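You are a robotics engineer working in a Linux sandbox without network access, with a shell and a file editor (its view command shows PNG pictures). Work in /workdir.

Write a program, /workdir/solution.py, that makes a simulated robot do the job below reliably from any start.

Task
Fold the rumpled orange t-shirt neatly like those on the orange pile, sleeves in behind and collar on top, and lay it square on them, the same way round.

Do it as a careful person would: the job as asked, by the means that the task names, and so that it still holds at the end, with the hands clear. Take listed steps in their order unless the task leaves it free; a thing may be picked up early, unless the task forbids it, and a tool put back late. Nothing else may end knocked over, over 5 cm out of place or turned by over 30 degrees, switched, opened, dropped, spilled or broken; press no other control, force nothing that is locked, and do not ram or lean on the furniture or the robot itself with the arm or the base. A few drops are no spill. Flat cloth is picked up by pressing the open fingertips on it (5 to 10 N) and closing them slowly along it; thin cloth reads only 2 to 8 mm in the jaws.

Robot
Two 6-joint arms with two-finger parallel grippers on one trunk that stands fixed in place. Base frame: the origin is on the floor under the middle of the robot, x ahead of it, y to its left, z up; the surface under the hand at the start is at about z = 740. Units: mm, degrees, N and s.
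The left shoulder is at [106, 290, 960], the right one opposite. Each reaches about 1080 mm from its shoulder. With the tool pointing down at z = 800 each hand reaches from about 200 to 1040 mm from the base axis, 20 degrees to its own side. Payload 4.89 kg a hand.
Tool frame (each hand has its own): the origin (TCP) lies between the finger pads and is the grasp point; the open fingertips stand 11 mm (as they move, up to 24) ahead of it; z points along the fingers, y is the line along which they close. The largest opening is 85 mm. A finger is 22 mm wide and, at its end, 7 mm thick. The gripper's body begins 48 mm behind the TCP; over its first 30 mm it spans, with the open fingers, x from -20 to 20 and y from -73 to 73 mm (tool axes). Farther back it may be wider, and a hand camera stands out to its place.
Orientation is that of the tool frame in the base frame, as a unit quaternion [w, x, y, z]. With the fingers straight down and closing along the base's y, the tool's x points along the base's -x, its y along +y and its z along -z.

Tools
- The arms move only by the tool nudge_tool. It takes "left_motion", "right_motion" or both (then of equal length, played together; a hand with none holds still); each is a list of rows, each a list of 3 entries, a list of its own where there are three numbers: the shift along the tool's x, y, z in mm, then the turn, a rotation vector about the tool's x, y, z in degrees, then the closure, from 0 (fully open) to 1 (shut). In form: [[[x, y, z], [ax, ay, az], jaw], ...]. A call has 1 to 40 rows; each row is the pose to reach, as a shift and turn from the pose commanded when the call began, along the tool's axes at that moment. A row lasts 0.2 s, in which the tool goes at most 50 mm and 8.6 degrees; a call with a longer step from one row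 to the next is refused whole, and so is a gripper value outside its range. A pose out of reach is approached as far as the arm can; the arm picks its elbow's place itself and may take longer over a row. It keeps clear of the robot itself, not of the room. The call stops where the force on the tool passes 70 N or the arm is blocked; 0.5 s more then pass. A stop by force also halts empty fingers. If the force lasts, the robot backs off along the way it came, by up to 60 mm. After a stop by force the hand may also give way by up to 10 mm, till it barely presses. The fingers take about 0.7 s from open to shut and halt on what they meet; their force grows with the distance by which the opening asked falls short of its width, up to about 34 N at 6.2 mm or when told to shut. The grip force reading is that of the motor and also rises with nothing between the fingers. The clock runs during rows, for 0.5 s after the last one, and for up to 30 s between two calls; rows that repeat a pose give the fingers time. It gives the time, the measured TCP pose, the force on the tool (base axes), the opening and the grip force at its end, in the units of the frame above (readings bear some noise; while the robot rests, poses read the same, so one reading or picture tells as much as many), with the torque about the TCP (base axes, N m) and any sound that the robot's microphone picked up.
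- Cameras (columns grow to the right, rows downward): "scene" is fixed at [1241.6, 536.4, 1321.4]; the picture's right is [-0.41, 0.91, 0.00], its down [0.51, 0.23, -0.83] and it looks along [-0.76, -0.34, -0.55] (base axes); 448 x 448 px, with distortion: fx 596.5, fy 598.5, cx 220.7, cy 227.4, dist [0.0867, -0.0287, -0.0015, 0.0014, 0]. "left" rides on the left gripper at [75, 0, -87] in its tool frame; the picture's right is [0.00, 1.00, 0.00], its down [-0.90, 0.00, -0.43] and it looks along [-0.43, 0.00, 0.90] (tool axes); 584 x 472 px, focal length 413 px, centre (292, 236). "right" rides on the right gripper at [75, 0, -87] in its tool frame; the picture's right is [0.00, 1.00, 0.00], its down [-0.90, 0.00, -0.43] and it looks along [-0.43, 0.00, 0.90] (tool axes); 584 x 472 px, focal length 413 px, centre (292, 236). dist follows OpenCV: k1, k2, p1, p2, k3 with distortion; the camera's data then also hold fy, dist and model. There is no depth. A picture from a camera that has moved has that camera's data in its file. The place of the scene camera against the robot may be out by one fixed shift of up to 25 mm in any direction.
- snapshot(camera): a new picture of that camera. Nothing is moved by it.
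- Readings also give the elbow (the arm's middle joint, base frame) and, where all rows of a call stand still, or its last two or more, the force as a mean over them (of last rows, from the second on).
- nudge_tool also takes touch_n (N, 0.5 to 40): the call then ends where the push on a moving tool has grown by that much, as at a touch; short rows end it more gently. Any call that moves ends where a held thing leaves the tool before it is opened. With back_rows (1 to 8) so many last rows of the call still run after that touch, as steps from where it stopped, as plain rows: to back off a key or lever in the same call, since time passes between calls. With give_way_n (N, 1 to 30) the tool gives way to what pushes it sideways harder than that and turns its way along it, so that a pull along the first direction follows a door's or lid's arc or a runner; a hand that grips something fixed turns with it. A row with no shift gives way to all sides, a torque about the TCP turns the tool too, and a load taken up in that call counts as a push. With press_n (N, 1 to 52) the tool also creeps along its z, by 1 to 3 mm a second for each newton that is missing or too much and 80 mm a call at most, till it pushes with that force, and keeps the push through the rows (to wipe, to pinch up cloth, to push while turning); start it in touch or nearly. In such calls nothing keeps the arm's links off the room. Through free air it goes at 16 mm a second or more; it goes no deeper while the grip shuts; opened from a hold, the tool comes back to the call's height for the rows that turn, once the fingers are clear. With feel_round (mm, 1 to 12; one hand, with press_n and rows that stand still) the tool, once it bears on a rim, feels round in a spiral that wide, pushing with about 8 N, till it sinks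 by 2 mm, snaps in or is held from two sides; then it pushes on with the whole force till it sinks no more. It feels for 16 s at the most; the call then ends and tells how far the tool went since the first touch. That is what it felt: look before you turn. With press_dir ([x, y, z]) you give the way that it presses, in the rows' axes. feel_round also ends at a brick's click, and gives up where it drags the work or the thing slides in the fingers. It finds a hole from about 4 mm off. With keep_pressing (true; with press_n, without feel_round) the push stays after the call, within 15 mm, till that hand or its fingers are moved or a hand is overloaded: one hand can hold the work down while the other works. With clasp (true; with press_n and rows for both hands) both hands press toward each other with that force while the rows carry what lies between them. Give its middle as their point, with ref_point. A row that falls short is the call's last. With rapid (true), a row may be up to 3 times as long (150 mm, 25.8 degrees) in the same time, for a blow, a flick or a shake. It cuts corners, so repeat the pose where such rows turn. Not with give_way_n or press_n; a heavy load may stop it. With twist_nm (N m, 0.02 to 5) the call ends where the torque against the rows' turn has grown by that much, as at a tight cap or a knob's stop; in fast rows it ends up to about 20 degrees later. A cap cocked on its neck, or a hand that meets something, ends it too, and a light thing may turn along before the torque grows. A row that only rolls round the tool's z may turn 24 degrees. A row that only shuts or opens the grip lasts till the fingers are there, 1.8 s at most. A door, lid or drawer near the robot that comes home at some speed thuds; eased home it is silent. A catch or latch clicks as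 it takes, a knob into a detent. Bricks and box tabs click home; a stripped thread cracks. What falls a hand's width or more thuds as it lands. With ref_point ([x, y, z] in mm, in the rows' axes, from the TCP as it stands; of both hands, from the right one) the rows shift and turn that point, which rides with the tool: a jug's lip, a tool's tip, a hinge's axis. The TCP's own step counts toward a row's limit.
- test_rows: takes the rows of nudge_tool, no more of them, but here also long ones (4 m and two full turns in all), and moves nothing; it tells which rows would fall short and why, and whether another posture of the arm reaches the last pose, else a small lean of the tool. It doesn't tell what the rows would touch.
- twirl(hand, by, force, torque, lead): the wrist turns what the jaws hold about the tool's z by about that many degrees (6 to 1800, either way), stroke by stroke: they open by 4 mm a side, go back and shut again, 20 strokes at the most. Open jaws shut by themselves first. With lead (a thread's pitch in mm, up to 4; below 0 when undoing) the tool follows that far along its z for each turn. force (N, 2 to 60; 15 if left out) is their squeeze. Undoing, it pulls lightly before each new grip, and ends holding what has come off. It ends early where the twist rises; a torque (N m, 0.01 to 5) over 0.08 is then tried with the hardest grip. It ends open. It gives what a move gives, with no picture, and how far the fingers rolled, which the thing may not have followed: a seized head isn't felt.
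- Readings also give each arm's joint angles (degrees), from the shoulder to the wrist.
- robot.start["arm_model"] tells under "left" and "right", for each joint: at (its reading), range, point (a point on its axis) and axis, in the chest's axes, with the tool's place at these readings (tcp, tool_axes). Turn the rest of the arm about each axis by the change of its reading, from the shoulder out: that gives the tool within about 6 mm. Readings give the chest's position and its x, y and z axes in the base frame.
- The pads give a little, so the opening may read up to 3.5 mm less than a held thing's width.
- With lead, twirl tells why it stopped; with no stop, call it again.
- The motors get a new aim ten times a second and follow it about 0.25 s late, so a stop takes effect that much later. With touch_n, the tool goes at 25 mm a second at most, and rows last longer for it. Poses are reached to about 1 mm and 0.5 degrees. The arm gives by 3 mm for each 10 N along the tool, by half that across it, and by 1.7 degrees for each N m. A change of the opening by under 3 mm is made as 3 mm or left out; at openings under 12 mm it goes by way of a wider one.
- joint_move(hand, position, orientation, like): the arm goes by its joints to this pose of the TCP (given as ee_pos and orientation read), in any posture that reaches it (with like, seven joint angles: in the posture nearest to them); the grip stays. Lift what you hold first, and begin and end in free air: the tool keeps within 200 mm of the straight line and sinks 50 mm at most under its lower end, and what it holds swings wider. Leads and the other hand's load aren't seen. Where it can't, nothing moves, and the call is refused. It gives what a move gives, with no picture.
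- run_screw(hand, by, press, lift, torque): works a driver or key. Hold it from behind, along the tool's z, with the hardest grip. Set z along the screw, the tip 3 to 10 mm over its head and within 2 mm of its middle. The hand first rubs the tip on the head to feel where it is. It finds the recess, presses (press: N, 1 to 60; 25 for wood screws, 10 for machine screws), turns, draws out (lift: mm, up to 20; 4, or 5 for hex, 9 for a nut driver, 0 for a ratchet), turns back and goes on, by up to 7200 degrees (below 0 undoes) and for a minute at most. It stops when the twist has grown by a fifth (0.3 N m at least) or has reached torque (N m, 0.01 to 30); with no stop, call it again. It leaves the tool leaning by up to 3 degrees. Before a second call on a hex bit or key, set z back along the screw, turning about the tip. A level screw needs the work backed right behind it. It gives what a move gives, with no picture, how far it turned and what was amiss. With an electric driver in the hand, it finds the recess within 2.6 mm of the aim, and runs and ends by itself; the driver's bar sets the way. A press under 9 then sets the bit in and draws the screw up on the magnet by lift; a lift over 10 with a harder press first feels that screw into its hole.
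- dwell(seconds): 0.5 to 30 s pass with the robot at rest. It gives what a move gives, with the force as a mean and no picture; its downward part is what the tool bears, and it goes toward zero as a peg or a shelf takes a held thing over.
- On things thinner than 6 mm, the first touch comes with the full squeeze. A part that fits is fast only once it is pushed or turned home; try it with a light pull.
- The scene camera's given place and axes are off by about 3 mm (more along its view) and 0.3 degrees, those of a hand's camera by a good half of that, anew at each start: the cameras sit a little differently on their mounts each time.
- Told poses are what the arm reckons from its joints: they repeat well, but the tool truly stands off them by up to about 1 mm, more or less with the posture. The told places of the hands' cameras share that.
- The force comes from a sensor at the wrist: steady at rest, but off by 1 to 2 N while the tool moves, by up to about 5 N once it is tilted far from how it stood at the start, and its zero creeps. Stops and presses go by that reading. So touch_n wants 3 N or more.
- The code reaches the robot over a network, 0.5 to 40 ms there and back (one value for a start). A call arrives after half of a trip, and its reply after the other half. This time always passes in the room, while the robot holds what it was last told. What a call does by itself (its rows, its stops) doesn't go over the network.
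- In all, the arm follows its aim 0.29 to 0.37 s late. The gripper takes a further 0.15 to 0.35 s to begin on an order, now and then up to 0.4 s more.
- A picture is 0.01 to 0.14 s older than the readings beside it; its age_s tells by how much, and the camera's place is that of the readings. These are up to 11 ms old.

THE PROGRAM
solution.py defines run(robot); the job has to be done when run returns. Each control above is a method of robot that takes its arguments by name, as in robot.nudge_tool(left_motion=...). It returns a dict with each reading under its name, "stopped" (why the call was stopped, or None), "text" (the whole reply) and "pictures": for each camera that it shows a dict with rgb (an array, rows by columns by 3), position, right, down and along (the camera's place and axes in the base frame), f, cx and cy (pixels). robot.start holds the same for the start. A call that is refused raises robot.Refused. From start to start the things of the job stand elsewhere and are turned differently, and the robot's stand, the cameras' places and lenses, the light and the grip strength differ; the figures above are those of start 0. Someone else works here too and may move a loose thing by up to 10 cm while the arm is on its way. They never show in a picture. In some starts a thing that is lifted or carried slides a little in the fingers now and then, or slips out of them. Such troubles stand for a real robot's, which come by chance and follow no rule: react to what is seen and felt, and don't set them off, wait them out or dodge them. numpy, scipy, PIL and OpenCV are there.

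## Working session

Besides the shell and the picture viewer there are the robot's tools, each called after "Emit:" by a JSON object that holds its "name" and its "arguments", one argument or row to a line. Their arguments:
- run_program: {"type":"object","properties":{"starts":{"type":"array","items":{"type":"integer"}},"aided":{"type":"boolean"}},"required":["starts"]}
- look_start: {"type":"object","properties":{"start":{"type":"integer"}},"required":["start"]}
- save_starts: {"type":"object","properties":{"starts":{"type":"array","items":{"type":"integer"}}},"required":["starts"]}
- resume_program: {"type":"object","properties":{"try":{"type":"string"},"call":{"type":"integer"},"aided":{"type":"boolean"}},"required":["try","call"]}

Start 0 reads:
clock: 0.0
left_ee_pos: [613.3, 474.3, 1017.3]
left_orientation: [0.0, 0.0, 1.0, 0.0]
left_ft_force: [0.0, 0.0, 0.0]
left_moment: [0.0, 0.0, 0.0]
left_width: 85.3
left_grip_force: 0.0
left_joint angles: [-19.5, 9.0, 0.0, 98.9, 107.9, 90.0, -19.6]
left_elbow: [124.9, 436.1, 1380.1]
right_ee_pos: [557.1, -63.9, 1022.7]
right_orientation: [0.001, 0.0, 1.0, 0.0]
right_ft_force: [0.0, 0.0, 0.0]
right_moment: [0.0, 0.0, 0.0]
right_width: 85.3
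right_grip_force: 0.1
right_joint angles: [23.0, 16.1, 0.0, 89.2, 105.4, 90.0, 22.9]
right_elbow: [166.1, -367.2, 1368.2]
chest position: [-0.1, 0.1, 959.9]
chest axes: [[1.0, 0.0, 0.0], [0.0, 1.0, 0.0], [0.0, 0.0, 1.0]]
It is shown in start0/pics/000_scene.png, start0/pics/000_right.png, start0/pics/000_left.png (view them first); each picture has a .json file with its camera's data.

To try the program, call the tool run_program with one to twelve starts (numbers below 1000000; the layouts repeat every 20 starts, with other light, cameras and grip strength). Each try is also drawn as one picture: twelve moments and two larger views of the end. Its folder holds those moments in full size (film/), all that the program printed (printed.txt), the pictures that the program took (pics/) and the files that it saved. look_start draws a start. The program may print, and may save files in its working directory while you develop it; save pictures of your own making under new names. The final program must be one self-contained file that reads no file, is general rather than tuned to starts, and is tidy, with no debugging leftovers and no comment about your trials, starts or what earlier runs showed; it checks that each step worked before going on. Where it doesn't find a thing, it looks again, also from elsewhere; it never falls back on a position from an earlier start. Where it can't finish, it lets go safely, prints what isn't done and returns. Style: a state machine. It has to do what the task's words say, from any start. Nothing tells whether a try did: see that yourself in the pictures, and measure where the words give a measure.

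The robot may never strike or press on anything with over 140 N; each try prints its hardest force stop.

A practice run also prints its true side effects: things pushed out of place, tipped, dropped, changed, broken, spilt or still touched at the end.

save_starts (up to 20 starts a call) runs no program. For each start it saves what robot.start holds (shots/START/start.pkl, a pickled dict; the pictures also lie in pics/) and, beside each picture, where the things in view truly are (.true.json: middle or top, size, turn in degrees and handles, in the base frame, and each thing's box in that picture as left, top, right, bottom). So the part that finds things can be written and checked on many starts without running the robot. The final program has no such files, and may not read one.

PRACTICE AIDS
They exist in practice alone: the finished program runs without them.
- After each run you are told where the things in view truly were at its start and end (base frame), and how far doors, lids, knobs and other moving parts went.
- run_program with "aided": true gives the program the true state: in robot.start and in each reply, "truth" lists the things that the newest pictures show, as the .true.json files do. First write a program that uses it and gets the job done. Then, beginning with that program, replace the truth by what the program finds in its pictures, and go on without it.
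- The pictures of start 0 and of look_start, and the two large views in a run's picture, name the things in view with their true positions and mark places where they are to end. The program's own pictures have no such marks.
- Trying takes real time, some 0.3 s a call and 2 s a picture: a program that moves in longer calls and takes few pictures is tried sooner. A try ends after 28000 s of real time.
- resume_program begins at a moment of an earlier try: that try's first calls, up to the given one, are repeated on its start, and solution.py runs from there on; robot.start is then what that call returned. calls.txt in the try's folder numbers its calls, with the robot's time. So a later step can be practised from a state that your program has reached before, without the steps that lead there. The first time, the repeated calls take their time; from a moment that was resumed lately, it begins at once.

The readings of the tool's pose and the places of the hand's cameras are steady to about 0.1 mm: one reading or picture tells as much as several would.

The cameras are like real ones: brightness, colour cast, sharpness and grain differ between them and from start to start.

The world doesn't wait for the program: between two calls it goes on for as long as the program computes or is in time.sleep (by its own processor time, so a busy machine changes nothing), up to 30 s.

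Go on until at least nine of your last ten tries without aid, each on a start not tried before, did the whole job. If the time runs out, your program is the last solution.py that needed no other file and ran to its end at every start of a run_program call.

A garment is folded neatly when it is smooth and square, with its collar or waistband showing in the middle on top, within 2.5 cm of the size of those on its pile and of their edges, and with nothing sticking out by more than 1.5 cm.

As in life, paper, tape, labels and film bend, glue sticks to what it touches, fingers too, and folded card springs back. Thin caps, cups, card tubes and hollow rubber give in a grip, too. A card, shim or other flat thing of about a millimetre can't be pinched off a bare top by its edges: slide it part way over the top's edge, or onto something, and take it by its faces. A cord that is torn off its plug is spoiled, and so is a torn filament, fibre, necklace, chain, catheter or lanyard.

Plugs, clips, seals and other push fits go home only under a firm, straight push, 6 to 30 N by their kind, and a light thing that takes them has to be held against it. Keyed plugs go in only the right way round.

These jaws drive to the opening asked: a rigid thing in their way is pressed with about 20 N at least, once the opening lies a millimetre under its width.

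```bash
cd /workdir; ls -laR . | head -50; cat start0/pics/*.json; nproc; free -g; python3 -c "import cv2, scipy, numpy; print(cv2.__version__, scipy.__version__, numpy.__version__)"; pip list 2>/dev/null
```

```text
.:
total 16
drwxr-xr-x  4 agent agent 4096 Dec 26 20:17 .
drwxr-xr-x 22 root  root  4096 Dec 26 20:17 ..
drwxr-xr-x  2 agent agent 4096 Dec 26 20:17 pics
drwxr-xr-x  3 agent agent 4096 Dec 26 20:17 start0

./pics:
total 8
drwxr-xr-x 2 agent agent 4096 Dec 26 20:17 .
drwxr-xr-x 4 agent agent 4096 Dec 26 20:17 ..

./start0:
total 12
drwxr-xr-x 3 agent agent 4096 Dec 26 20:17 .
drwxr-xr-x 4 agent agent 4096 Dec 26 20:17 ..
drwxr-xr-x 2 agent agent 4096 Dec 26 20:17 pics

./start0/pics:
total 848
drwxr-xr-x 2 agent agent   4096 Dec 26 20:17 .
drwxr-xr-x 3 agent agent   4096 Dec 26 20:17 ..
-rw-r--r-- 1 agent agent    192 Jan  1  1970 000_left.json
-rw-r--r-- 1 agent agent 278187 Jan  1  1970 000_left.png
-rw-r--r-- 1 agent agent    193 Jan  1  1970 000_right.json
-rw-r--r-- 1 agent agent 295848 Jan  1  1970 000_right.png
-rw-r--r-- 1 agent agent    274 Jan  1  1970 000_scene.json
-rw-r--r-- 1 agent agent 268885 Jan  1  1970 000_scene.png
{"position": [538.5, 473.8, 1103.8], "right": [-0.0013, 1.0, 0.0007], "down": [0.9032, 0.0009, 0.4292], "along": [0.4292, 0.0012, -0.9032], "f": 413.4, "cx": 292.0, "cy": 236.0, "age_s": 0.03}{"position": [481.2, -63.4, 1108.9], "right": [-0.0022, 1.0, 0.0007], "down": [0.9022, 0.0016, 0.4313], "along": [0.4313, 0.0017, -0.9022], "f": 413.4, "cx": 292.0, "cy": 236.0, "age_s": 0.026}{"position": [1241.6, 536.4, 1321.4], "right": [-0.4095, 0.9123, 0.0], "down": [0.505, 0.2267, -0.8328], "along": [-0.7598, -0.341, -0.5535], "f": 596.5, "cx": 220.7, "cy": 227.4, "fy": 598.5, "dist": [0.0867, -0.0287, -0.0015, 0.0014, 0], "model": "radial",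 "age_s": 0.032}2
               total        used        free      shared  buff/cache   available
Mem:               3           0           3           0           0           3
Swap:              0           0           0
4.12.0 1.16.1 2.3.5
```

View /workdir/start0/pics/000_scene.png

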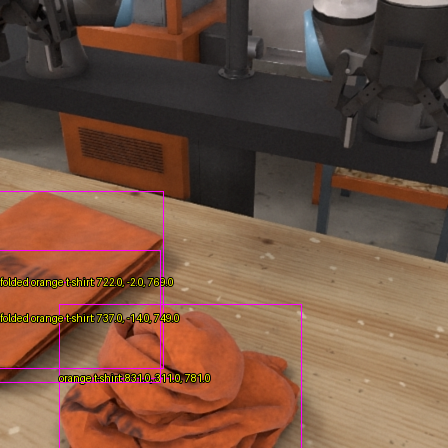

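View /workdir/start0/pics/000_right.png

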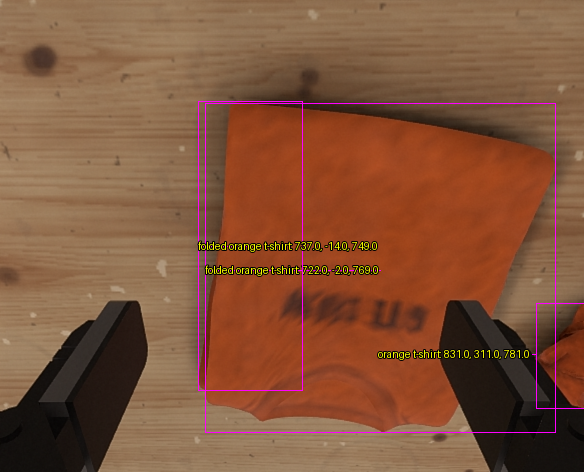

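View /workdir/start0/pics/000_left.png

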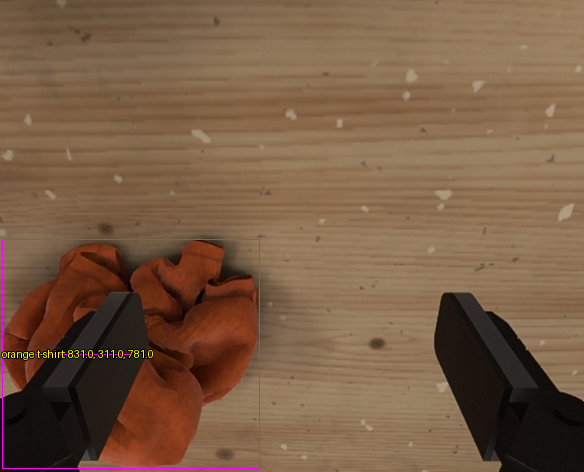

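Emit:
{"name": "save_starts", "arguments": {
  "starts": [0,1,2,3,4,5,6,7,8,9,10,11,12,13,14,15,16,17,18,19]
}}

```text
shots/0: start.pkl, pics/000_scene.true.json, pics/000_right.true.json, pics/000_left.true.json
shots/1: start.pkl, pics/000_scene.true.json, pics/000_right.true.json, pics/000_left.true.json
shots/2: start.pkl, pics/000_scene.true.json, pics/000_right.true.json, pics/000_left.true.json
shots/3: start.pkl, pics/000_scene.true.json, pics/000_right.true.json, pics/000_left.true.json
shots/4: start.pkl, pics/000_scene.true.json, pics/000_right.true.json, pics/000_left.true.json
shots/5: start.pkl, pics/000_scene.true.json, pics/000_right.true.json, pics/000_left.true.json
shots/6: start.pkl, pics/000_scene.true.json, pics/000_right.true.json, pics/000_left.true.json
shots/7: start.pkl, pics/000_scene.true.json, pics/000_right.true.json, pics/000_left.true.json
shots/8: start.pkl, pics/000_scene.true.json, pics/000_right.true.json, pics/000_left.true.json
shots/9: start.pkl, pics/000_scene.true.json, pics/000_right.true.json, pics/000_left.true.json
shots/10: start.pkl, pics/000_scene.true.json, pics/000_right.true.json, pics/000_left.true.json
shots/11: start.pkl, pics/000_scene.true.json, pics/000_right.true.json, pics/000_left.true.json
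shots/12: start.pkl, pics/000_scene.true.json, pics/000_right.true.json, pics/000_left.true.json
shots/13: start.pkl, pics/000_scene.true.json, pics/000_right.true.json, pics/000_left.true.json
shots/14: start.pkl, pics/000_scene.true.json, pics/000_right.true.json, pics/000_left.true.json
shots/15: start.pkl, pics/000_scene.true.json, pics/000_right.true.json, pics/000_left.true.json
shots/16: start.pkl, pics/000_scene.true.json, pics/000_right.true.json, pics/000_left.true.json
shots/17: start.pkl, pics/000_scene.true.json, pics/000_right.true.json, pics/000_left.true.json
shots/18: start.pkl, pics/000_scene.true.json, pics/000_right.true.json, pics/000_left.true.json
shots/19: start.pkl, pics/000_scene.true.json, pics/000_right.true.json, pics/000_left.true.json
```

Emit:
{"name": "look_start", "arguments": {
  "start": 1
}}

```text
clock: 0.0
left_ee_pos: [642.1, 322.8, 1114.2]
left_orientation: [0.0, 0.0, 1.0, 0.0]
left_ft_force: [0.0, 0.0, 0.0]
left_moment: [0.0, 0.0, 0.0]
left_width: 85.3
left_grip_force: 0.1
left_joint angles: [-3.7, 11.3, 0.0, 81.7, 93.0, 90.0, -3.6]
left_elbow: [143.0, 417.9, 1377.0]
right_ee_pos: [533.7, -170.6, 1122.0]
right_orientation: [0.0, 0.0, 1.0, 0.001]
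right_ft_force: [0.0, 0.0, 0.0]
right_moment: [0.0, 0.0, 0.0]
right_width: 85.3
right_grip_force: 0.1
right_joint angles: [13.2, 3.6, 0.0, 89.3, 93.0, 89.9, 13.3]
right_elbow: [83.9, -407.0, 1384.1]
chest position: [0.3, -0.0, 960.0]
chest axes: [[1.0, 0.0, 0.0], [0.0, 1.0, 0.0], [0.0, 0.0, 1.0]]
pictures: runs/002_start1/pics/000_scene.png, runs/002_start1/pics/000_right.png, runs/002_start1/pics/000_left.png
```

```bash
cd /workdir; ls shots/0 shots/0/pics; cat shots/0/pics/*.true.json; python3 -c "
import pickle
d=pickle.load(open('shots/0/start.pkl','rb'))
for k,v in d.items():
    if k=='pictures':
        for c,p in v.items(): print(c,{a:(b if a!='rgb' else b.shape) for a,b in p.items()})
    else: print(k,repr(v))
"
python3 -c "
import cv2,numpy as np,pickle
for g in range(2):
  rows=[]
  for r in range(5):
    row=[]
    for c in range(2):
        s=g*10+r*2+c
        d=pickle.load(open(f'shots/{s}/start.pkl','rb'))
        for cam in ['scene','right','left']:
            im=d['pictures'][cam]['rgb'][:,:,::-1]
            im=cv2.resize(im,(int(im.shape[1]*280/im.shape[0]),280),interpolation=cv2.INTER_AREA) if cam!='scene' else cv2.resize(im,(280,280),interpolation=cv2.INTER_AREA)
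            im=im.copy();cv2.putText(im,str(s),(5,20),0,0.7,(0,255,0),2)
            row.append(im)
    rows.append(np.hstack(row))
  cv2.imwrite(f'pics/ov{g}.png',np.vstack(rows))
"
```

```text
shots/0:
pics
start.pkl

shots/0/pics:
000_left.json
000_left.png
000_left.true.json
000_right.json
000_right.png
000_right.true.json
000_scene.json
000_scene.png
000_scene.true.json
{"time_s": 0.0, "things": [{"name": "orange t-shirt", "centre": [831.0, 311.0, 781.0], "corners": [[897.0, 411.0, 751.0], [721.0, 407.0, 752.0], [772.0, 213.0, 769.0], [959.0, 251.0, 742.0]], "top_z": 881.0, "own_corners": [[725.0, 407.0, 742.0], [839.0, 327.0, 741.0], [721.0, 276.0, 743.0], [800.0, 411.0, 741.0]], "lies_open": 0.13, "neck": [955.0, 245.0, 749.0], "box": [2, 239, 259, 468]}, {"name": "folded orange t-shirt", "centre": [722.0, -2.0, 769.0], "size": [286.0, 372.0, 20.0], "yaw": -98.0, "tilt": 0, "foot_top_z": [760.0, 779.0]}, {"name": "folded orange t-shirt", "centre": [737.0, -14.0, 749.0], "size": [286.0, 372.0, 20.0], "yaw": -101.0, "tilt": 0, "foot_top_z": [736.0, 762.0]}]}{"time_s": 0.0, "things": [{"name": "orange t-shirt", "centre": [831.0, 311.0, 781.0], "corners": [[897.0, 411.0, 751.0], [721.0, 407.0, 752.0], [772.0, 213.0, 769.0], [959.0, 251.0, 742.0]], "top_z": 881.0, "own_corners": [[725.0, 407.0, 742.0], [839.0, 327.0, 741.0], [721.0, 276.0, 743.0], [800.0, 411.0, 741.0]], "lies_open": 0.13, "neck": [955.0, 245.0, 749.0], "box": [536, 303, 584, 408]}, {"name": "folded orange t-shirt", "centre": [722.0, -2.0, 769.0], "size": [286.0, 372.0, 20.0], "yaw": -98.0, "tilt": 0, "foot_top_z": [760.0, 779.0], "box": [205, 103, 555, 432]}, {"name": "folded orange t-shirt", "centre": [737.0, -14.0, 749.0], "size": [286.0, 372.0, 20.0], "yaw": -101.0, "tilt": 0, "foot_top_z": [736.0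, 762.0], "box": [198, 101, 302, 390]}]}{"time_s": 0.0, "things": [{"name": "orange t-shirt", "centre": [831.0, 311.0, 781.0], "corners": [[897.0, 411.0, 751.0], [721.0, 407.0, 752.0], [772.0, 213.0, 769.0], [959.0, 251.0, 742.0]], "top_z": 881.0, "own_corners": [[725.0, 407.0, 742.0], [839.0, 327.0, 741.0], [721.0, 276.0, 743.0], [800.0, 411.0, 741.0]], "lies_open": 0.13, "neck": [955.0, 245.0, 749.0], "box": [59, 304, 301, 458]}, {"name": "folded orange t-shirt", "centre": [722.0, -2.0, 769.0], "size": [286.0, 372.0, 20.0], "yaw": -98.0, "tilt": 0, "foot_top_z": [760.0, 779.0], "box": [-9, 191, 163, 368]}, {"name": "folded orange t-shirt", "centre": [737.0, -14.0, 749.0], "size": [286.0, 372.0, 20.0], "yaw": -101.0, "tilt": 0, "foot_top_z": [736.0, 762.0], "box": [-9, 250, 160, 382]}]}stopped None
text 'clock: 0.0\nleft_ee_pos: [613.3, 474.3, 1017.3]\nleft_orientation: [0.0, 0.0, 1.0, 0.0]\nleft_ft_force: [0.0, 0.0, 0.0]\nleft_moment: [0.0, 0.0, 0.0]\nleft_width: 85.3\nleft_grip_force: 0.0\nleft_joint angles: [-19.5, 9.0, 0.0, 98.9, 107.9, 90.0, -19.6]\nleft_elbow: [124.9, 436.1, 1380.1]\nright_ee_pos: [557.1, -63.9, 1022.7]\nright_orientation: [0.001, 0.0, 1.0, 0.0]\nright_ft_force: [0.0, 0.0, 0.0]\nright_moment: [0.0, 0.0, 0.0]\nright_width: 85.3\nright_grip_force: 0.1\nright_joint angles: [23.0, 16.1, 0.0, 89.2, 105.4, 90.0, 22.9]\nright_elbow: [166.1, -367.2, 1368.2]\nchest position: [-0.1, 0.1, 959.9]\nchest axes: [[1.0, 0.0, 0.0], [0.0, 1.0, 0.0], [0.0, 0.0, 1.0]]'
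clock 0.0
left_ee_pos [613.3, 474.3, 1017.3]
left_orientation [0.0, 0.0, 1.0, 0.0]
left_ft_force [0.0, 0.0, 0.0]
left_moment [0.0, 0.0, 0.0]
left_width 85.3
left_grip_force 0.0
left_joint angles [-19.5, 9.0, 0.0, 98.9, 107.9, 90.0, -19.6]
left_elbow [124.9, 436.1, 1380.1]
right_ee_pos [557.1, -63.9, 1022.7]
right_orientation [0.001, 0.0, 1.0, 0.0]
right_ft_force [0.0, 0.0, 0.0]
right_moment [0.0, 0.0, 0.0]
right_width 85.3
right_grip_force 0.1
right_joint angles [23.0, 16.1, 0.0, 89.2, 105.4, 90.0, 22.9]
right_elbow [166.1, -367.2, 1368.2]
chest position [-0.1, 0.1, 959.9]
chest axes [[1.0, 0.0, 0.0], [0.0, 1.0, 0.0], [0.0, 0.0, 1.0]]
scene {'position': array([1241.6,  536.4, 1321.4]), 'right': array([-0.4095,  0.9123,  0.    ]), 'down': array([ 0.505 ,  0.2267, -0.8328]), 'along': array([-0.7598, -0.341 , -0.5535]), 'f': 596.5, 'cx': 220.7, 'cy': 227.4, 'fy': 598.5, 'dist': array([ 0.0867, -0.0287, -0.0015,  0.0014,  0.    ]), 'model': 'radial', 'age_s': 0.032, 'rgb': (448, 448, 3)}
right {'position': array([ 481.2,  -63.4, 1108.9]), 'right': array([-2.2e-03,  1.0e+00,  7.0e-04]), 'down': array([0.9022, 0.0016, 0.4313]), 'along': array([ 0.4313,  0.0017, -0.9022]), 'f': 413.4, 'cx': 292.0, 'cy': 236.0, 'age_s': 0.026, 'rgb': (472, 584, 3)}
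left {'position': array([ 538.5,  473.8, 1103.8]), 'right': array([-1.3e-03,  1.0e+00,  7.0e-04]), 'down': array([9.032e-01, 9.000e-04, 4.292e-01]), 'along': array([ 0.4292,  0.0012, -0.9032]), 'f': 413.4, 'cx': 292.0, 'cy': 236.0, 'age_s': 0.03, 'rgb': (472, 584, 3)}
arm_model {'left': {'at': [-19.54, 9.03, 0.0, 98.87, 107.87, 90.02, -19.56], 'range': [[-170.0, 170.0], [-95.0, 112.0], [0.0, 0.0], [2.0, 164.0], [-66.0, 273.0], [-170.0, 170.0], [-175.0, 175.0]], 'point': [[60.0, 420.0, 0.0], [106.2, 289.9, 0.0], [106.2, 289.9, 0.0], [125.2, 435.7, 419.7], [476.7, 560.5, 299.3], [519.2, 440.8, 299.3], [613.4, 474.3, 199.3]], 'axis': [[0.0, 0.0, -1.0], [-0.3345, 0.9424, 0.0], [0.0, 0.0, 0.0], [-0.3345, 0.9424, 0.0], [0.3345, -0.9424, 0.0], [0.9424, 0.3345, -0.0004], [0.0005, -0.0003, 1.0]], 'slides': [False, False, False, False, False, False, False], 'tcp': [613.3, 474.3, 57.2], 'tool_axes': [[-1.0, 0.0004, 0.0005], [0.0004, 1.0, 0.0003], [-0.0005, 0.0003, -1.0]]}, 'right': {'at': [22.98, 16.14, 0.0, 89.18, 105.42, 90.03, 22.94], 'range': [[-170.0, 170.0], [-95.0, 112.0], [0.0, 0.0], [2.0, 164.0], [-66.0, 273.0], [-170.0, 170.0], [-175.0, 175.0]], 'point': [[60.0, -420.0, 0.0], [6.1, -292.9, 0.0], [6.1, -292.9, 0.0], [166.0, -367.4, 408.2], [514.1, -219.9, 304.7], [464.5, -102.9, 304.7], [556.8, -63.9, 204.8]], 'axis': [[0.0, 0.0, 1.0], [-0.3903, 0.9207, 0.0], [0.0, 0.0, 0.0], [-0.3903, 0.9207, 0.0], [0.3903, -0.9207, 0.0], [-0.9207, -0.3903, -0.0018], [0.0018, 0.0002, -1.0]], 'slides': [False, False, False, False, False, False, False], 'tcp': [557.1, -63.9, 62.8], 'tool_axes': [[-1.0, -0.0006, -0.0018], [-0.0006, 1.0, 0.0002], [0.0018, 0.0002, -1.0]]}}
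```

View /workdir/pics/ov0.png

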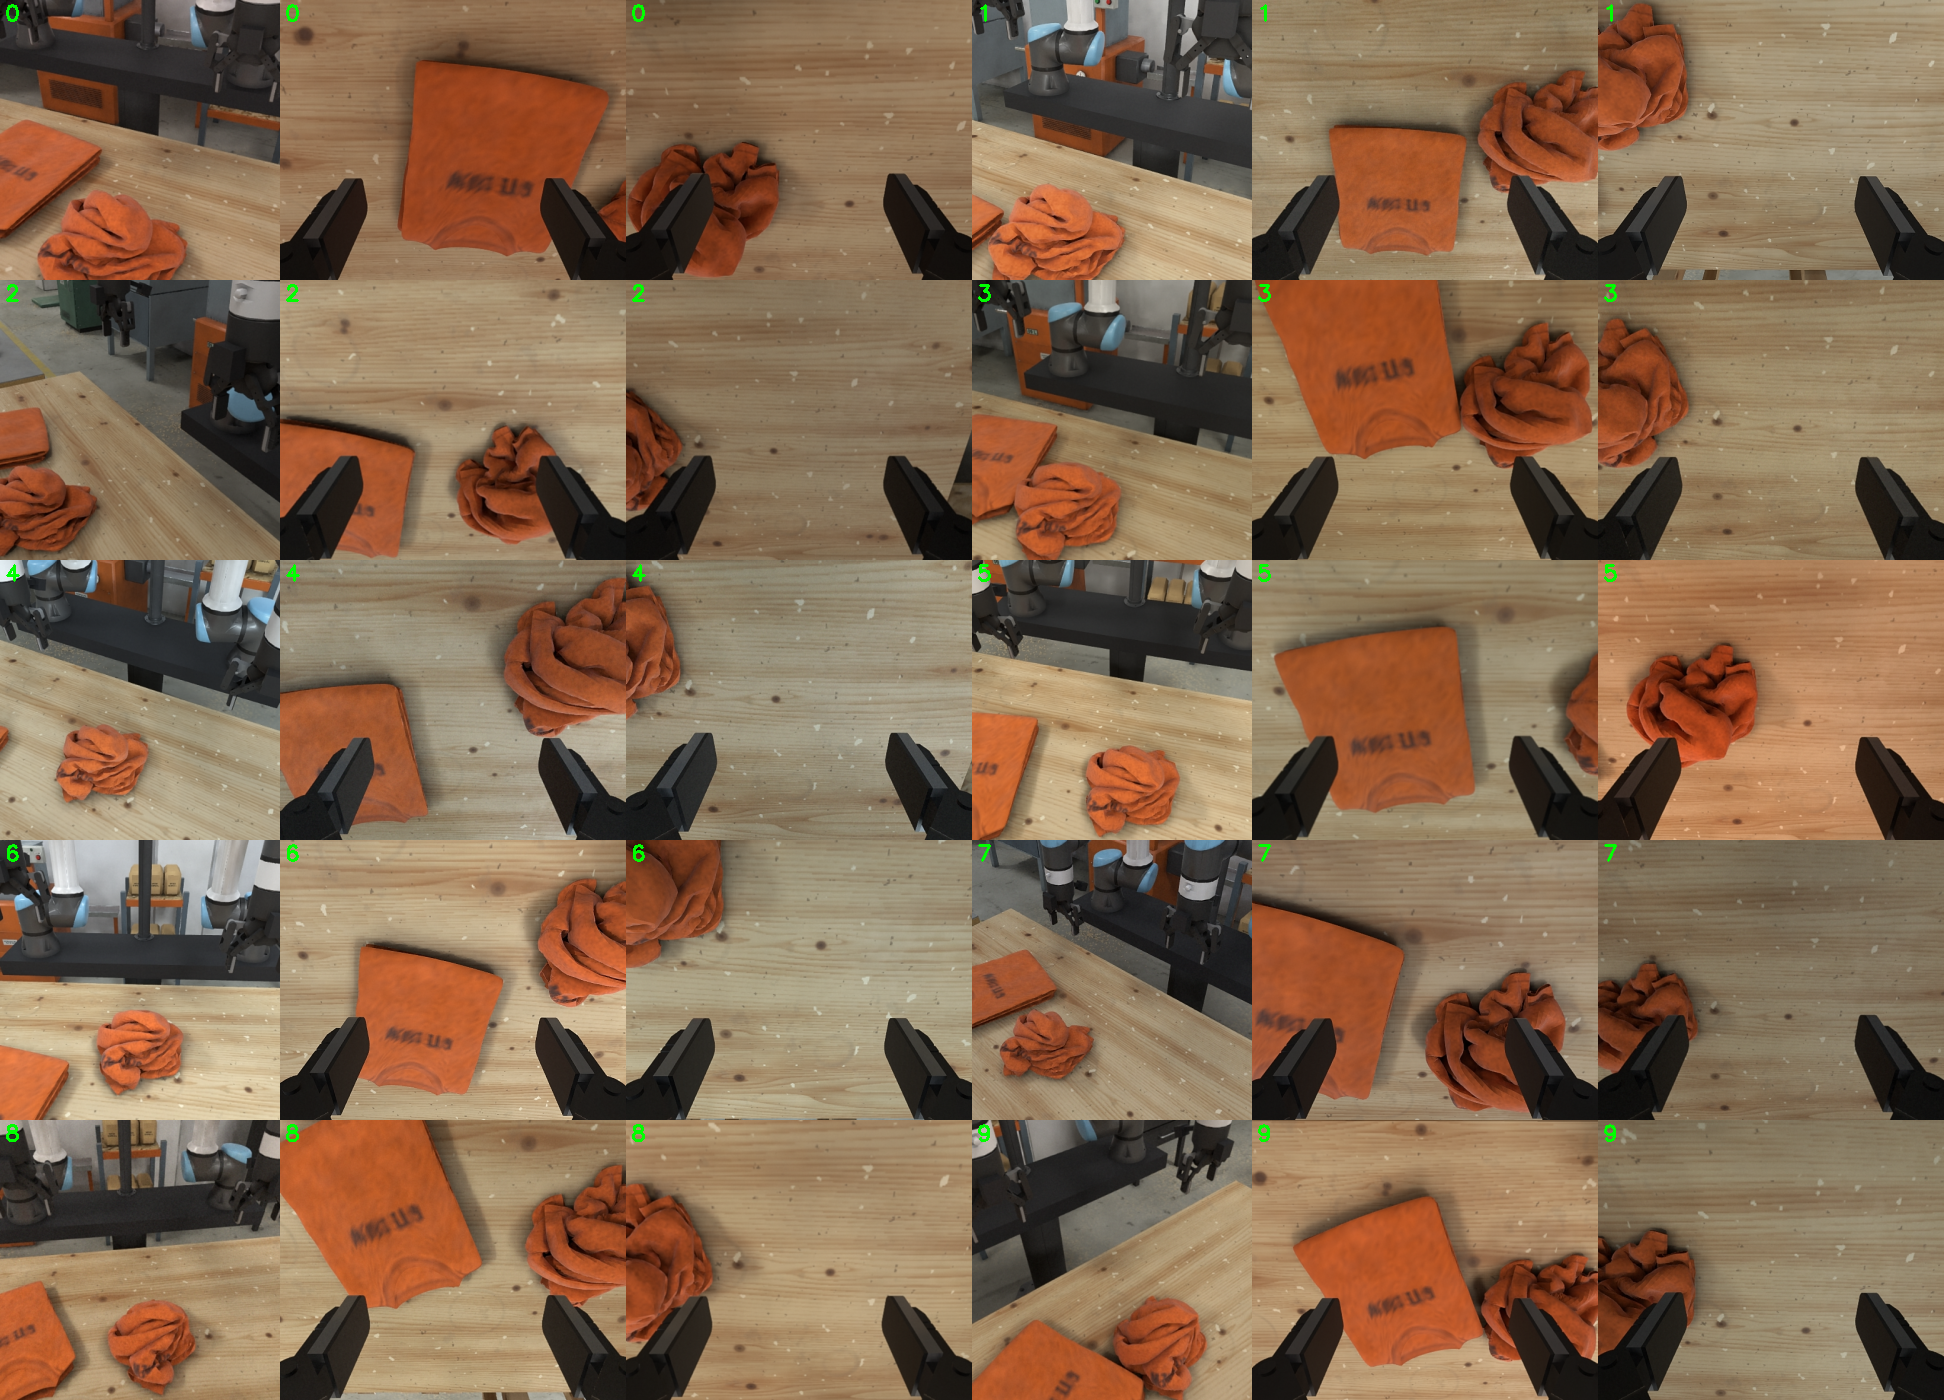

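View /workdir/pics/ov1.png

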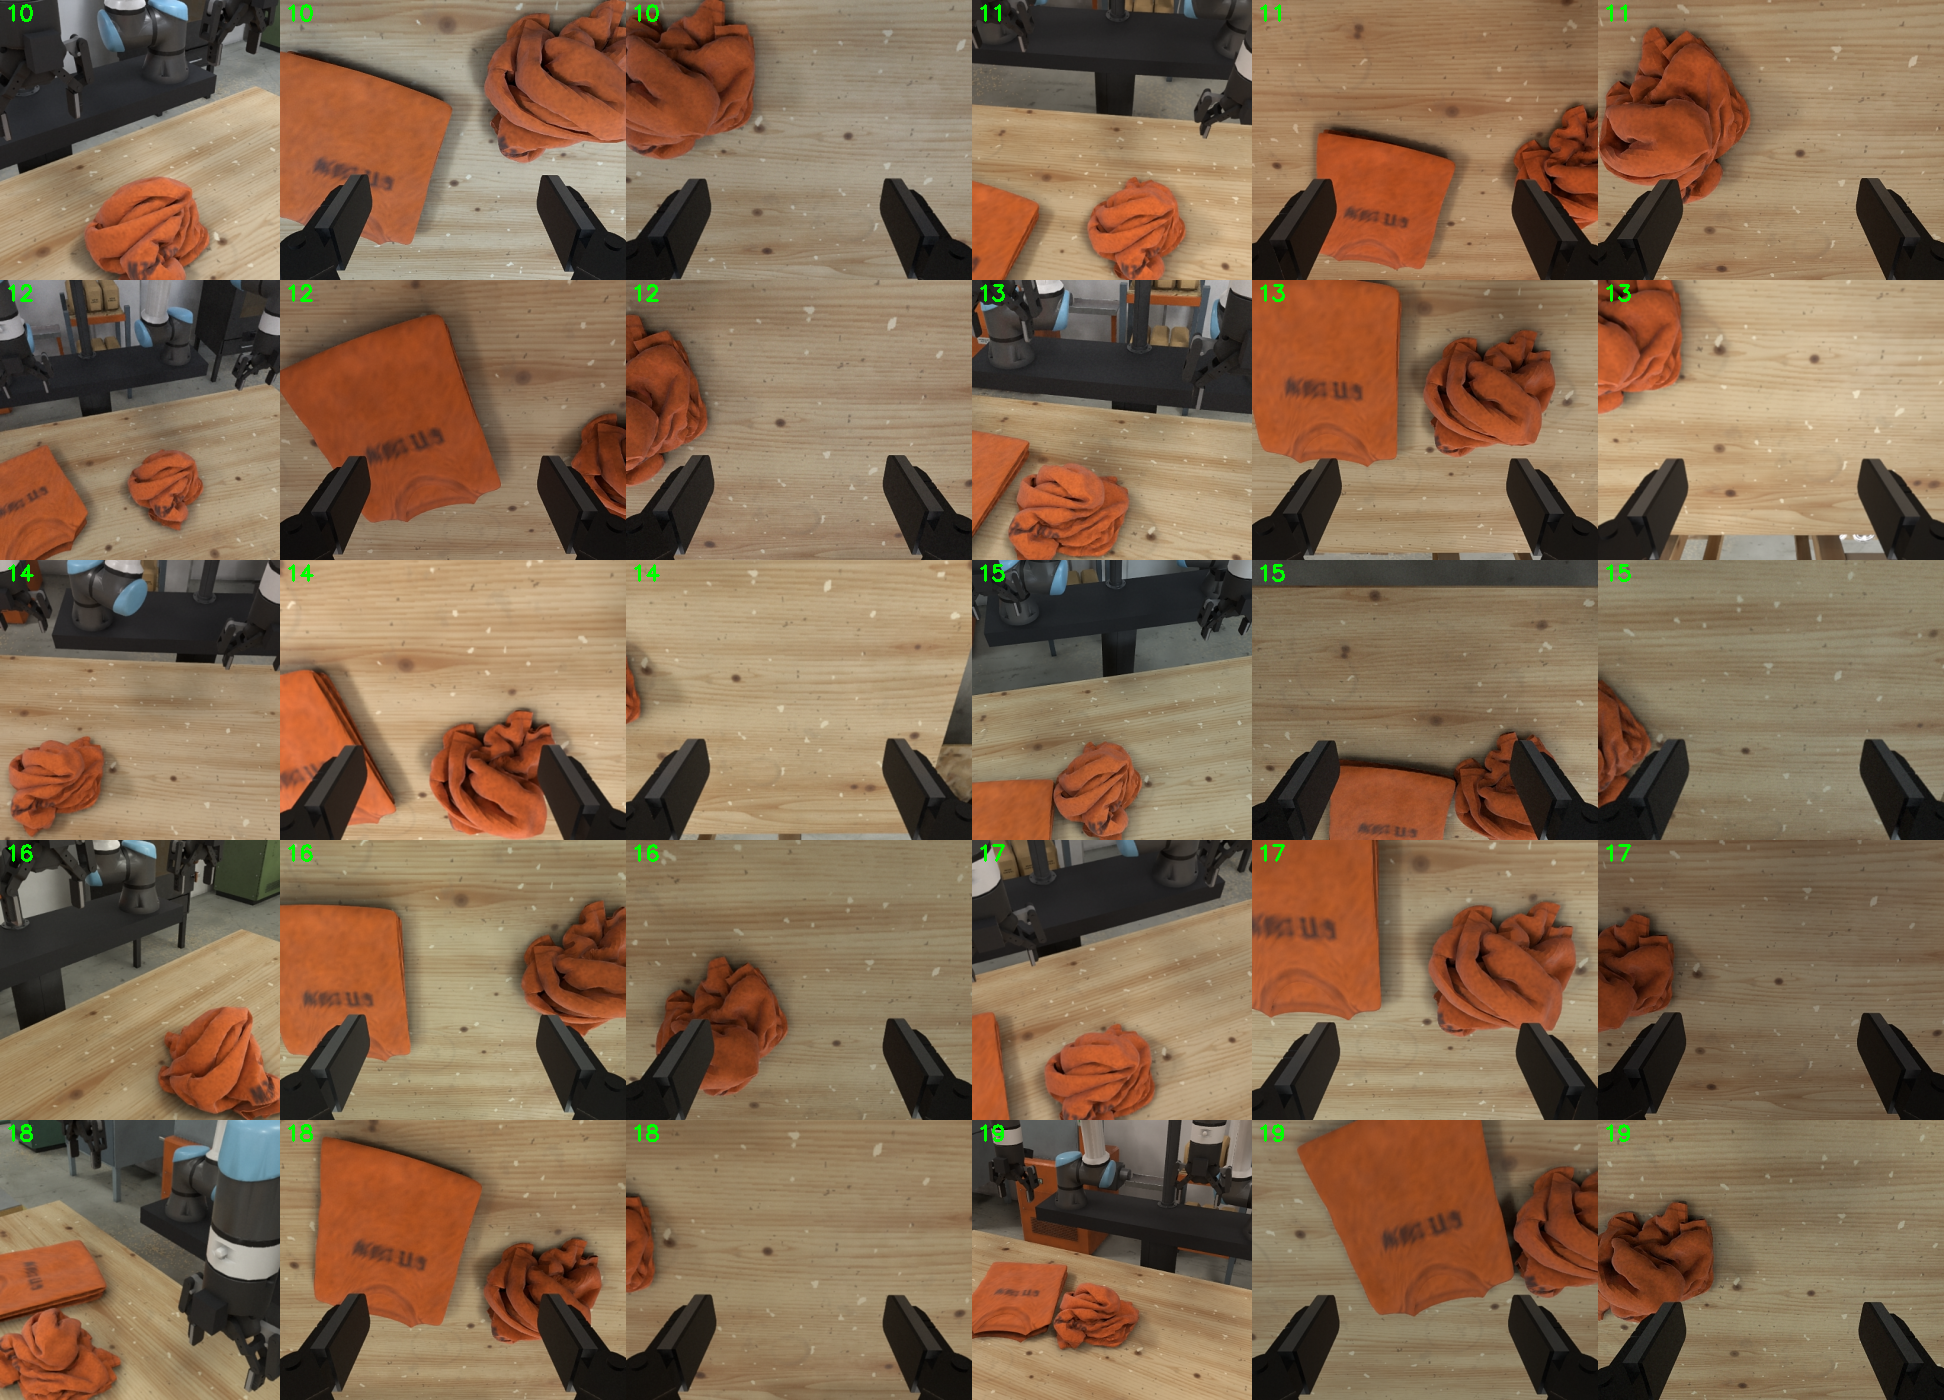

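```bash
cd /workdir; python3 -c "
import json,pickle,numpy as np
for s in range(20):
    t=json.load(open(f'shots/{s}/pics/000_right.true.json'))['things']
    d=pickle.load(open(f'shots/{s}/start.pkl','rb'))
    print(s,d['left_ee_pos'],d['right_ee_pos'],d['chest position'],d['pictures']['scene']['position'],d['pictures']['left']['f'],d['pictures']['right']['f'],d['pictures']['right']['rgb'].shape, d['arm_model']['left']['point'][0])
    for x in t:
        if 'neck' in x:
            c=np.array(x['centre'])
            print('    ',x['centre'],x['top_z'],x['lies_open'],(np.array(x['own_corners'])-c).astype(int).tolist(),x['neck']-c)
        else: print('    ',x['name'],x['centre'],x['size'],x['yaw'],x['foot_top_z'])
"
```

```text
0 [613.3, 474.3, 1017.3] [557.1, -63.9, 1022.7] [-0.1, 0.1, 959.9] [1241.6  536.4 1321.4] 413.4 413.4 (472, 584, 3) [60.0, 420.0, 0.0]
     [831.0, 311.0, 781.0] 881.0 0.13 [[-106, 96, -39], [8, 16, -40], [-110, -35, -38], [-31, 100, -40]] [124. -66. -32.]
     folded orange t-shirt [722.0, -2.0, 769.0] [286.0, 372.0, 20.0] -98.0 [760.0, 779.0]
     folded orange t-shirt [737.0, -14.0, 749.0] [286.0, 372.0, 20.0] -101.0 [736.0, 762.0]
1 [642.1, 322.8, 1114.2] [533.7, -170.6, 1122.0] [0.3, -0.0, 960.0] [1129.7  421.  1309.1] 413.4 413.4 (472, 584, 3) [60.0, 420.0, 0.0]
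     [665.0, 48.0, 781.0] 881.0 0.13 [[-121, 76, -39], [4, 18, -40], [-103, -53, -38], [-48, 94, -40]] [133. -43. -32.]
2 [474.0, -25.0, 1117.5] [405.4, -521.3, 1091.7] [0.0, 0.0, 960.1] [ 822.1  266.4 1388.5] 413.4 413.4 (472, 584, 3) [60.0, 420.0, 0.0]
     [692.0, -400.0, 781.0] 881.0 0.13 [[-142, -15, -39], [-7, 17, -40], [-47, -105, -38], [-95, 45, -40]] [132.  49. -32.]
3 [536.3, 163.9, 1105.0] [529.4, -297.2, 1111.8] [-0.0, 0.1, 959.8] [1061.8  189.  1358.1] 413.4 413.4 (472, 584, 3) [60.0, 420.0, 0.0]
     [630.0, -117.0, 781.0] 881.0 0.13 [[-140, 30, -39], [-2, 18, -40], [-78, -85, -38], [-77, 72, -40]] [140.   5. -32.]
     folded orange t-shirt [567.0, -387.0, 769.0] [286.0, 372.0, 20.0] -79.0 [760.0, 779.0]
     folded orange t-shirt [583.0, -384.0, 749.0] [286.0, 372.0, 20.0] -82.0 [736.0, 762.0]
4 [565.6, 465.5, 1085.1] [556.4, -64.5, 1070.7] [0.1, 0.0, 960.0] [ 970.3  429.2 1491.9] 413.4 413.4 (472, 584, 3) [60.0, 420.0, 0.0]
     [605.0, 131.0, 781.0] 881.0 0.13 [[-129, 62, -39], [3, 18, -40], [-96, -64, -38], [-58, 88, -40]] [138. -28. -32.]
5 [551.7, 290.1, 1105.8] [588.8, -206.6, 1038.7] [-0.0, -0.0, 960.0] [1053.9  183.9 1490. ] 413.4 413.4 (472, 584, 3) [60.0, 420.0, 0.0]
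     [705.0, 142.0, 781.0] 881.0 0.13 [[-120, 79, -39], [5, 18, -40], [-104, -51, -38], [-46, 95, -40]] [132. -46. -32.]
     folded orange t-shirt [763.0, -268.0, 769.0] [286.0, 372.0, 20.0] -81.0 [760.0, 779.0]
     folded orange t-shirt [779.0, -264.0, 749.0] [286.0, 372.0, 20.0] -84.0 [736.0, 762.0]
6 [598.7, 232.7, 1049.3] [494.0, -263.4, 1104.0] [0.1, 0.1, 960.0] [1092.3   24.9 1341.7] 413.4 413.4 (472, 584, 3) [60.0, 420.0, 0.0]
     [548.0, 1.0, 781.0] 881.0 0.13 [[-119, 80, -39], [5, 18, -40], [-105, -50, -38], [-45, 96, -40]] [132. -47. -32.]
     folded orange t-shirt [755.0, -335.0, 769.0] [286.0, 372.0, 20.0] -103.0 [760.0, 779.0]
     folded orange t-shirt [768.0, -342.0, 749.0] [286.0, 372.0, 20.0] -106.0 [736.0, 762.0]
7 [510.8, 231.1, 1112.6] [533.9, -171.4, 1020.3] [0.0, -0.0, 960.0] [1165.1  579.4 1658.1] 413.4 413.4 (472, 584, 3) [60.0, 420.0, 0.0]
     [751.0, -55.0, 781.0] 881.0 0.13 [[-132, 53, -39], [2, 19, -40], [-91, -71, -38], [-63, 84, -40]] [139. -18. -32.]
     folded orange t-shirt [700.0, -374.0, 769.0] [286.0, 372.0, 20.0] -106.0 [760.0, 779.0]
     folded orange t-shirt [712.0, -377.0, 749.0] [286.0, 372.0, 20.0] -109.0 [736.0, 762.0]
8 [559.6, 260.8, 1042.5] [580.3, -262.8, 1113.6] [-0.1, 0.1, 960.2] [1107.5  -89.7 1425.3] 413.4 413.4 (472, 584, 3) [60.0, 420.0, 0.0]
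     [683.0, -11.0, 781.0] 881.0 0.13 [[-138, 37, -39], [-1, 19, -40], [-83, -81, -38], [-73, 76, -40]] [140.  -2. -32.]
     folded orange t-shirt [640.0, -387.0, 769.0] [286.0, 372.0, 20.0] -68.0 [760.0, 779.0]
     folded orange t-shirt [655.0, -394.0, 749.0] [286.0, 372.0, 20.0] -71.0 [736.0, 762.0]
9 [589.5, 201.2, 1026.1] [520.7, -283.5, 1093.3] [-0.1, -0.0, 959.9] [1021.4 -397.5 1502.4] 413.4 413.4 (472, 584, 3) [60.0, 420.0, 0.0]
     [760.0, -54.0, 781.0] 881.0 0.13 [[-112, 88, -39], [7, 17, -40], [-107, -42, -38], [-37, 98, -40]] [128. -58. -32.]
     folded orange t-shirt [730.0, -335.0, 769.0] [286.0, 372.0, 20.0] -70.0 [760.0, 779.0]
     folded orange t-shirt [745.0, -340.0, 749.0] [286.0, 372.0, 20.0] -72.0 [736.0, 762.0]
10 [532.2, 175.9, 1068.2] [532.1, -174.8, 1056.3] [0.1, -0.1, 959.8] [ 930.6 -308.8 1307.9] 413.4 413.4 (472, 584, 3) [60.0, 420.0, 0.0]
     [549.0, -15.0, 781.0] 881.0 0.13 [[-116, 82, -39], [6, 17, -40], [-105, -48, -38], [-42, 96, -40]] [131. -52. -32.]
     folded orange t-shirt [701.0, -354.0, 769.0] [286.0, 372.0, 20.0] -107.0 [760.0, 779.0]
     folded orange t-shirt [713.0, -357.0, 749.0] [286.0, 372.0, 20.0] -110.0 [736.0, 762.0]
11 [661.4, 265.5, 1044.6] [528.1, -188.2, 1109.5] [0.0, -0.1, 959.9] [1069.1   92.9 1537.6] 413.4 413.4 (472, 584, 3) [60.0, 420.0, 0.0]
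     [736.0, 112.0, 781.0] 881.0 0.13 [[-143, -4, -39], [-6, 18, -40], [-55, -101, -38], [-92, 51, -40]] [135.  39. -32.]
12 [637.2, 401.6, 1029.4] [522.9, -201.0, 1044.4] [0.1, -0.0, 960.0] [1126.2  -63.1 1455.9] 413.4 413.4 (472, 584, 3) [60.0, 420.0, 0.0]
     [715.0, 129.0, 781.0] 881.0 0.13 [[-134, 48, -39], [1, 19, -40], [-88, -74, -38], [-66, 81, -40]] [140. -13. -32.]
     folded orange t-shirt [667.0, -287.0, 769.0] [286.0, 372.0, 20.0] -71.0 [760.0, 779.0]
     folded orange t-shirt [682.0, -292.0, 749.0] [286.0, 372.0, 20.0] -74.0 [736.0, 762.0]
13 [634.7, 194.0, 1086.6] [529.1, -185.4, 1115.8] [0.0, -0.1, 960.1] [1039.3  103.4 1379. ] 413.4 413.4 (472, 584, 3) [60.0, 420.0, 0.0]
     [614.0, -75.0, 781.0] 881.0 0.13 [[-113, 87, -39], [7, 17, -40], [-107, -44, -38], [-38, 97, -40]] [129. -57. -32.]
     folded orange t-shirt [592.0, -372.0, 769.0] [286.0, 372.0, 20.0] -95.0 [760.0, 779.0]
     folded orange t-shirt [608.0, -386.0, 749.0] [286.0, 372.0, 20.0] -97.0 [736.0, 762.0]
14 [560.6, -13.9, 1091.7] [416.3, -508.5, 1041.8] [0.0, -0.0, 959.9] [ 968.5 -214.5 1527.5] 413.4 413.4 (472, 584, 3) [60.0, 420.0, 0.0]
     [669.0, -439.0, 781.0] 881.0 0.13 [[-126, 68, -39], [3, 18, -40], [-99, -59, -38], [-54, 91, -40]] [136. -34. -32.]
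15 [622.0, 121.9, 1051.5] [482.4, -407.8, 1084.7] [-0.0, 0.1, 960.0] [1152.5 -260.6 1527.3] 413.4 413.4 (472, 584, 3) [60.0, 420.0, 0.0]
     [824.0, -233.0, 781.0] 881.0 0.13 [[-143, 6, -39], [-5, 18, -40], [-63, -96, -38], [-88, 58, -40]] [137.  29. -32.]
16 [542.3, 142.3, 1048.9] [621.6, -249.2, 1114.5] [0.0, 0.0, 960.2] [1049.  -472.4 1302.3] 413.4 413.4 (472, 584, 3) [60.0, 420.0, 0.0]
     [751.0, 0.0, 781.0] 881.0 0.13 [[-141, 17, -39], [-3, 18, -40], [-69, -92, -38], [-83, 64, -40]] [140.  18. -32.]
17 [500.2, 253.0, 1105.5] [531.8, -177.1, 1067.3] [-0.1, 0.0, 960.0] [ 920.8 -136.9 1469.6] 413.4 413.4 (472, 584, 3) [60.0, 420.0, 0.0]
     [628.0, -61.0, 781.0] 881.0 0.13 [[-107, 94, -39], [8, 16, -40], [-109, -37, -38], [-32, 100, -40]] [125. -64. -32.]
     folded orange t-shirt [545.0, -388.0, 769.0] [286.0, 372.0, 20.0] -93.0 [760.0, 779.0]
     folded orange t-shirt [562.0, -400.0, 749.0] [286.0, 372.0, 20.0] -96.0 [736.0, 762.0]
18 [656.0, 223.0, 1034.5] [520.0, -316.5, 1118.8] [-0.1, 0.1, 959.9] [ 958.8  423.9 1425.5] 413.4 413.4 (472, 584, 3) [60.0, 420.0, 0.0]
     [737.0, -140.0, 781.0] 881.0 0.13 [[-110, 90, -39], [7, 17, -40], [-108, -40, -38], [-35, 98, -40]] [127. -60. -32.]
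     folded orange t-shirt [642.0, -439.0, 769.0] [286.0, 372.0, 20.0] -105.0 [760.0, 779.0]
     folded orange t-shirt [654.0, -444.0, 749.0] [286.0, 372.0, 20.0] -108.0 [736.0, 762.0]
19 [570.1, 229.7, 1118.5] [652.2, -275.8, 1085.0] [0.0, -0.0, 959.9] [1486.9  356.  1522.5] 413.4 413.4 (472, 584, 3) [60.0, 420.0, 0.0]
     [719.0, -8.0, 781.0] 881.0 0.13 [[-119, 80, -39], [5, 18, -40], [-104, -50, -38], [-45, 95, -40]] [132. -47. -32.]
     folded orange t-shirt [711.0, -283.0, 769.0] [286.0, 372.0, 20.0] -72.0 [760.0, 779.0]
     folded orange t-shirt [726.0, -286.0, 749.0] [286.0, 372.0, 20.0] -75.0 [736.0, 762.0]
```

```bash
mkdir -p /workdir/dev && cd /workdir && cat > dev/lib0.py <<'EOF'
import time, pickle, os
import numpy as np, cv2
from scipy.spatial.transform import Rotation as Rot, Slerp

HANDS = ("left", "right")
DOWN = np.array([[-1.0, 0, 0], [0, 1, 0], [0, 0, -1]])

def rz(a): return Rot.from_euler("z", a, degrees=True).as_matrix()
def ry(a): return Rot.from_euler("y", a, degrees=True).as_matrix()
def rx(a): return Rot.from_euler("x", a, degrees=True).as_matrix()
def q2m(q): return Rot.from_quat([q[1], q[2], q[3], q[0]]).as_matrix()
def m2q(m):
    x, y, z, w = Rot.from_matrix(m).as_quat()
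    return [float(w), float(x), float(y), float(z)]

class Bot:
    def __init__(s, robot):
        s.robot = robot
        s.r = dict(robot.start)
        s.jaw = {h: (0.0 if s.r[h + "_width"] > 80 else 1.0 if s.r[h+"_width"] < 15 else 1 - s.r[h+"_width"]/85) for h in HANDS}
        s.n = 0
        s.t0 = time.time()
    def take(s, r):
        s.r.update({k: v for k, v in r.items()})
        return r
    def pos(s, h): return np.array(s.r[h + "_ee_pos"], float)
    def rot(s, h): return q2m(s.r[h + "_orientation"])
    def force(s, h): return np.array(s.r[h + "_ft_force"], float)
    def say(s, tag):
        print(f"[{s.r['clock']:.1f}s real {time.time()-s.t0:.0f}] {tag} stop={s.r['stopped']}", *[f"{h[0]}:{s.pos(h).round(0)} F{s.force(h).round(1)} w{s.r[h+'_width']}" for h in HANDS], flush=True)
    def play(s, poses, **kw):
        """poses: hand -> list of (p, R, jaw)"""
        n = len(next(iter(poses.values())))
        for a in range(0, n, 40):
            args = {}
            for h, L in poses.items():
                p0, R0 = s.pos(h), s.rot(h)
                args[h + "_motion"] = [[(R0.T @ (np.array(p) - p0)).tolist(), Rot.from_matrix(R0.T @ R).as_rotvec(degrees=True).tolist(), float(j)] for p, R, j in L[a:a + 40]]
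                s.jaw[h] = L[a:a + 40][-1][2]
            r = s.take(s.robot.nudge_tool(**args, **kw))
            if r["stopped"]: break
        return r
    def go(s, left=None, right=None, step=45, turn=8, **kw):
        """each: list of waypoints (p, R or None, jaw or None), same count for both hands"""
        way = {h: w for h, w in (("left", left), ("right", right)) if w is not None}
        way = {h: (w if isinstance(w, list) else [w]) for h, w in way.items()}
        cur = {h: (s.pos(h), s.rot(h), s.jaw[h]) for h in way}
        poses = {h: [] for h in way}
        for i in range(len(next(iter(way.values())))):
            nxt, n = {}, 1
            for h in way:
                w = tuple(way[h][i]) + (None,) * 2
                nxt[h] = tuple(c if v is None else (np.array(v, float) if k < 2 else v) for k, (c, v) in enumerate(zip(cur[h], w)))
                n = max(n, np.linalg.norm(nxt[h][0] - cur[h][0]) / step, np.degrees(Rot.from_matrix(cur[h][1].T @ nxt[h][1]).magnitude()) / turn)
            n = int(np.ceil(n))
            for h in way:
                rv = Rot.from_matrix(cur[h][1].T @ nxt[h][1]).as_rotvec()
                for k in range(1, n + 1):
                    t = k / n
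                    poses[h].append((cur[h][0] + t * (nxt[h][0] - cur[h][0]), cur[h][1] @ Rot.from_rotvec(rv * t).as_matrix(), cur[h][2] + t * (nxt[h][2] - cur[h][2])))
            cur = nxt
        return s.play(poses, **kw)
    def snap(s, cam, tag=""):
        r = s.robot.snapshot(camera=cam)
        p = r["pictures"][cam]
        s.n += 1
        pickle.dump(p, open(f"snap_{s.n:03d}_{cam}_{tag}.pkl", "wb"))
        return p
EOF
cat > dev/e1.py <<'EOF'
def run(robot):
    b = Bot(robot)
    print(os.getcwd(), os.listdir('.'), [a for a in dir(robot) if not a.startswith('_')])
    b.say("start")
    V = ry(25.5) @ DOWN
    r = b.go(left=([550, 400, 1400], V), right=([550, -300, 1400], V))
    print({k: (v if k != 'pictures' else list(v)) for k, v in r.items()})
    b.say("up")
    for c in ("left", "right", "scene"):
        b.snap(c); b.say("snap")
    b.go(left=([650, 400, 1450], ry(-15)@DOWN), right=([650, -300, 1450], ry(-15)@DOWN))
    b.say("fw")
    for c in ("left", "right"):
        b.snap(c); b.say("snap")
    b.go(left=([650, 600, 1400], rx(25)@V), right=([650, -500, 1400], rx(-25)@V))
    b.say("side")
    for c in ("left", "right"):
        b.snap(c); b.say("snap")
EOF
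cat dev/lib0.py dev/e1.py > solution.py
```

```text
(no output)
```

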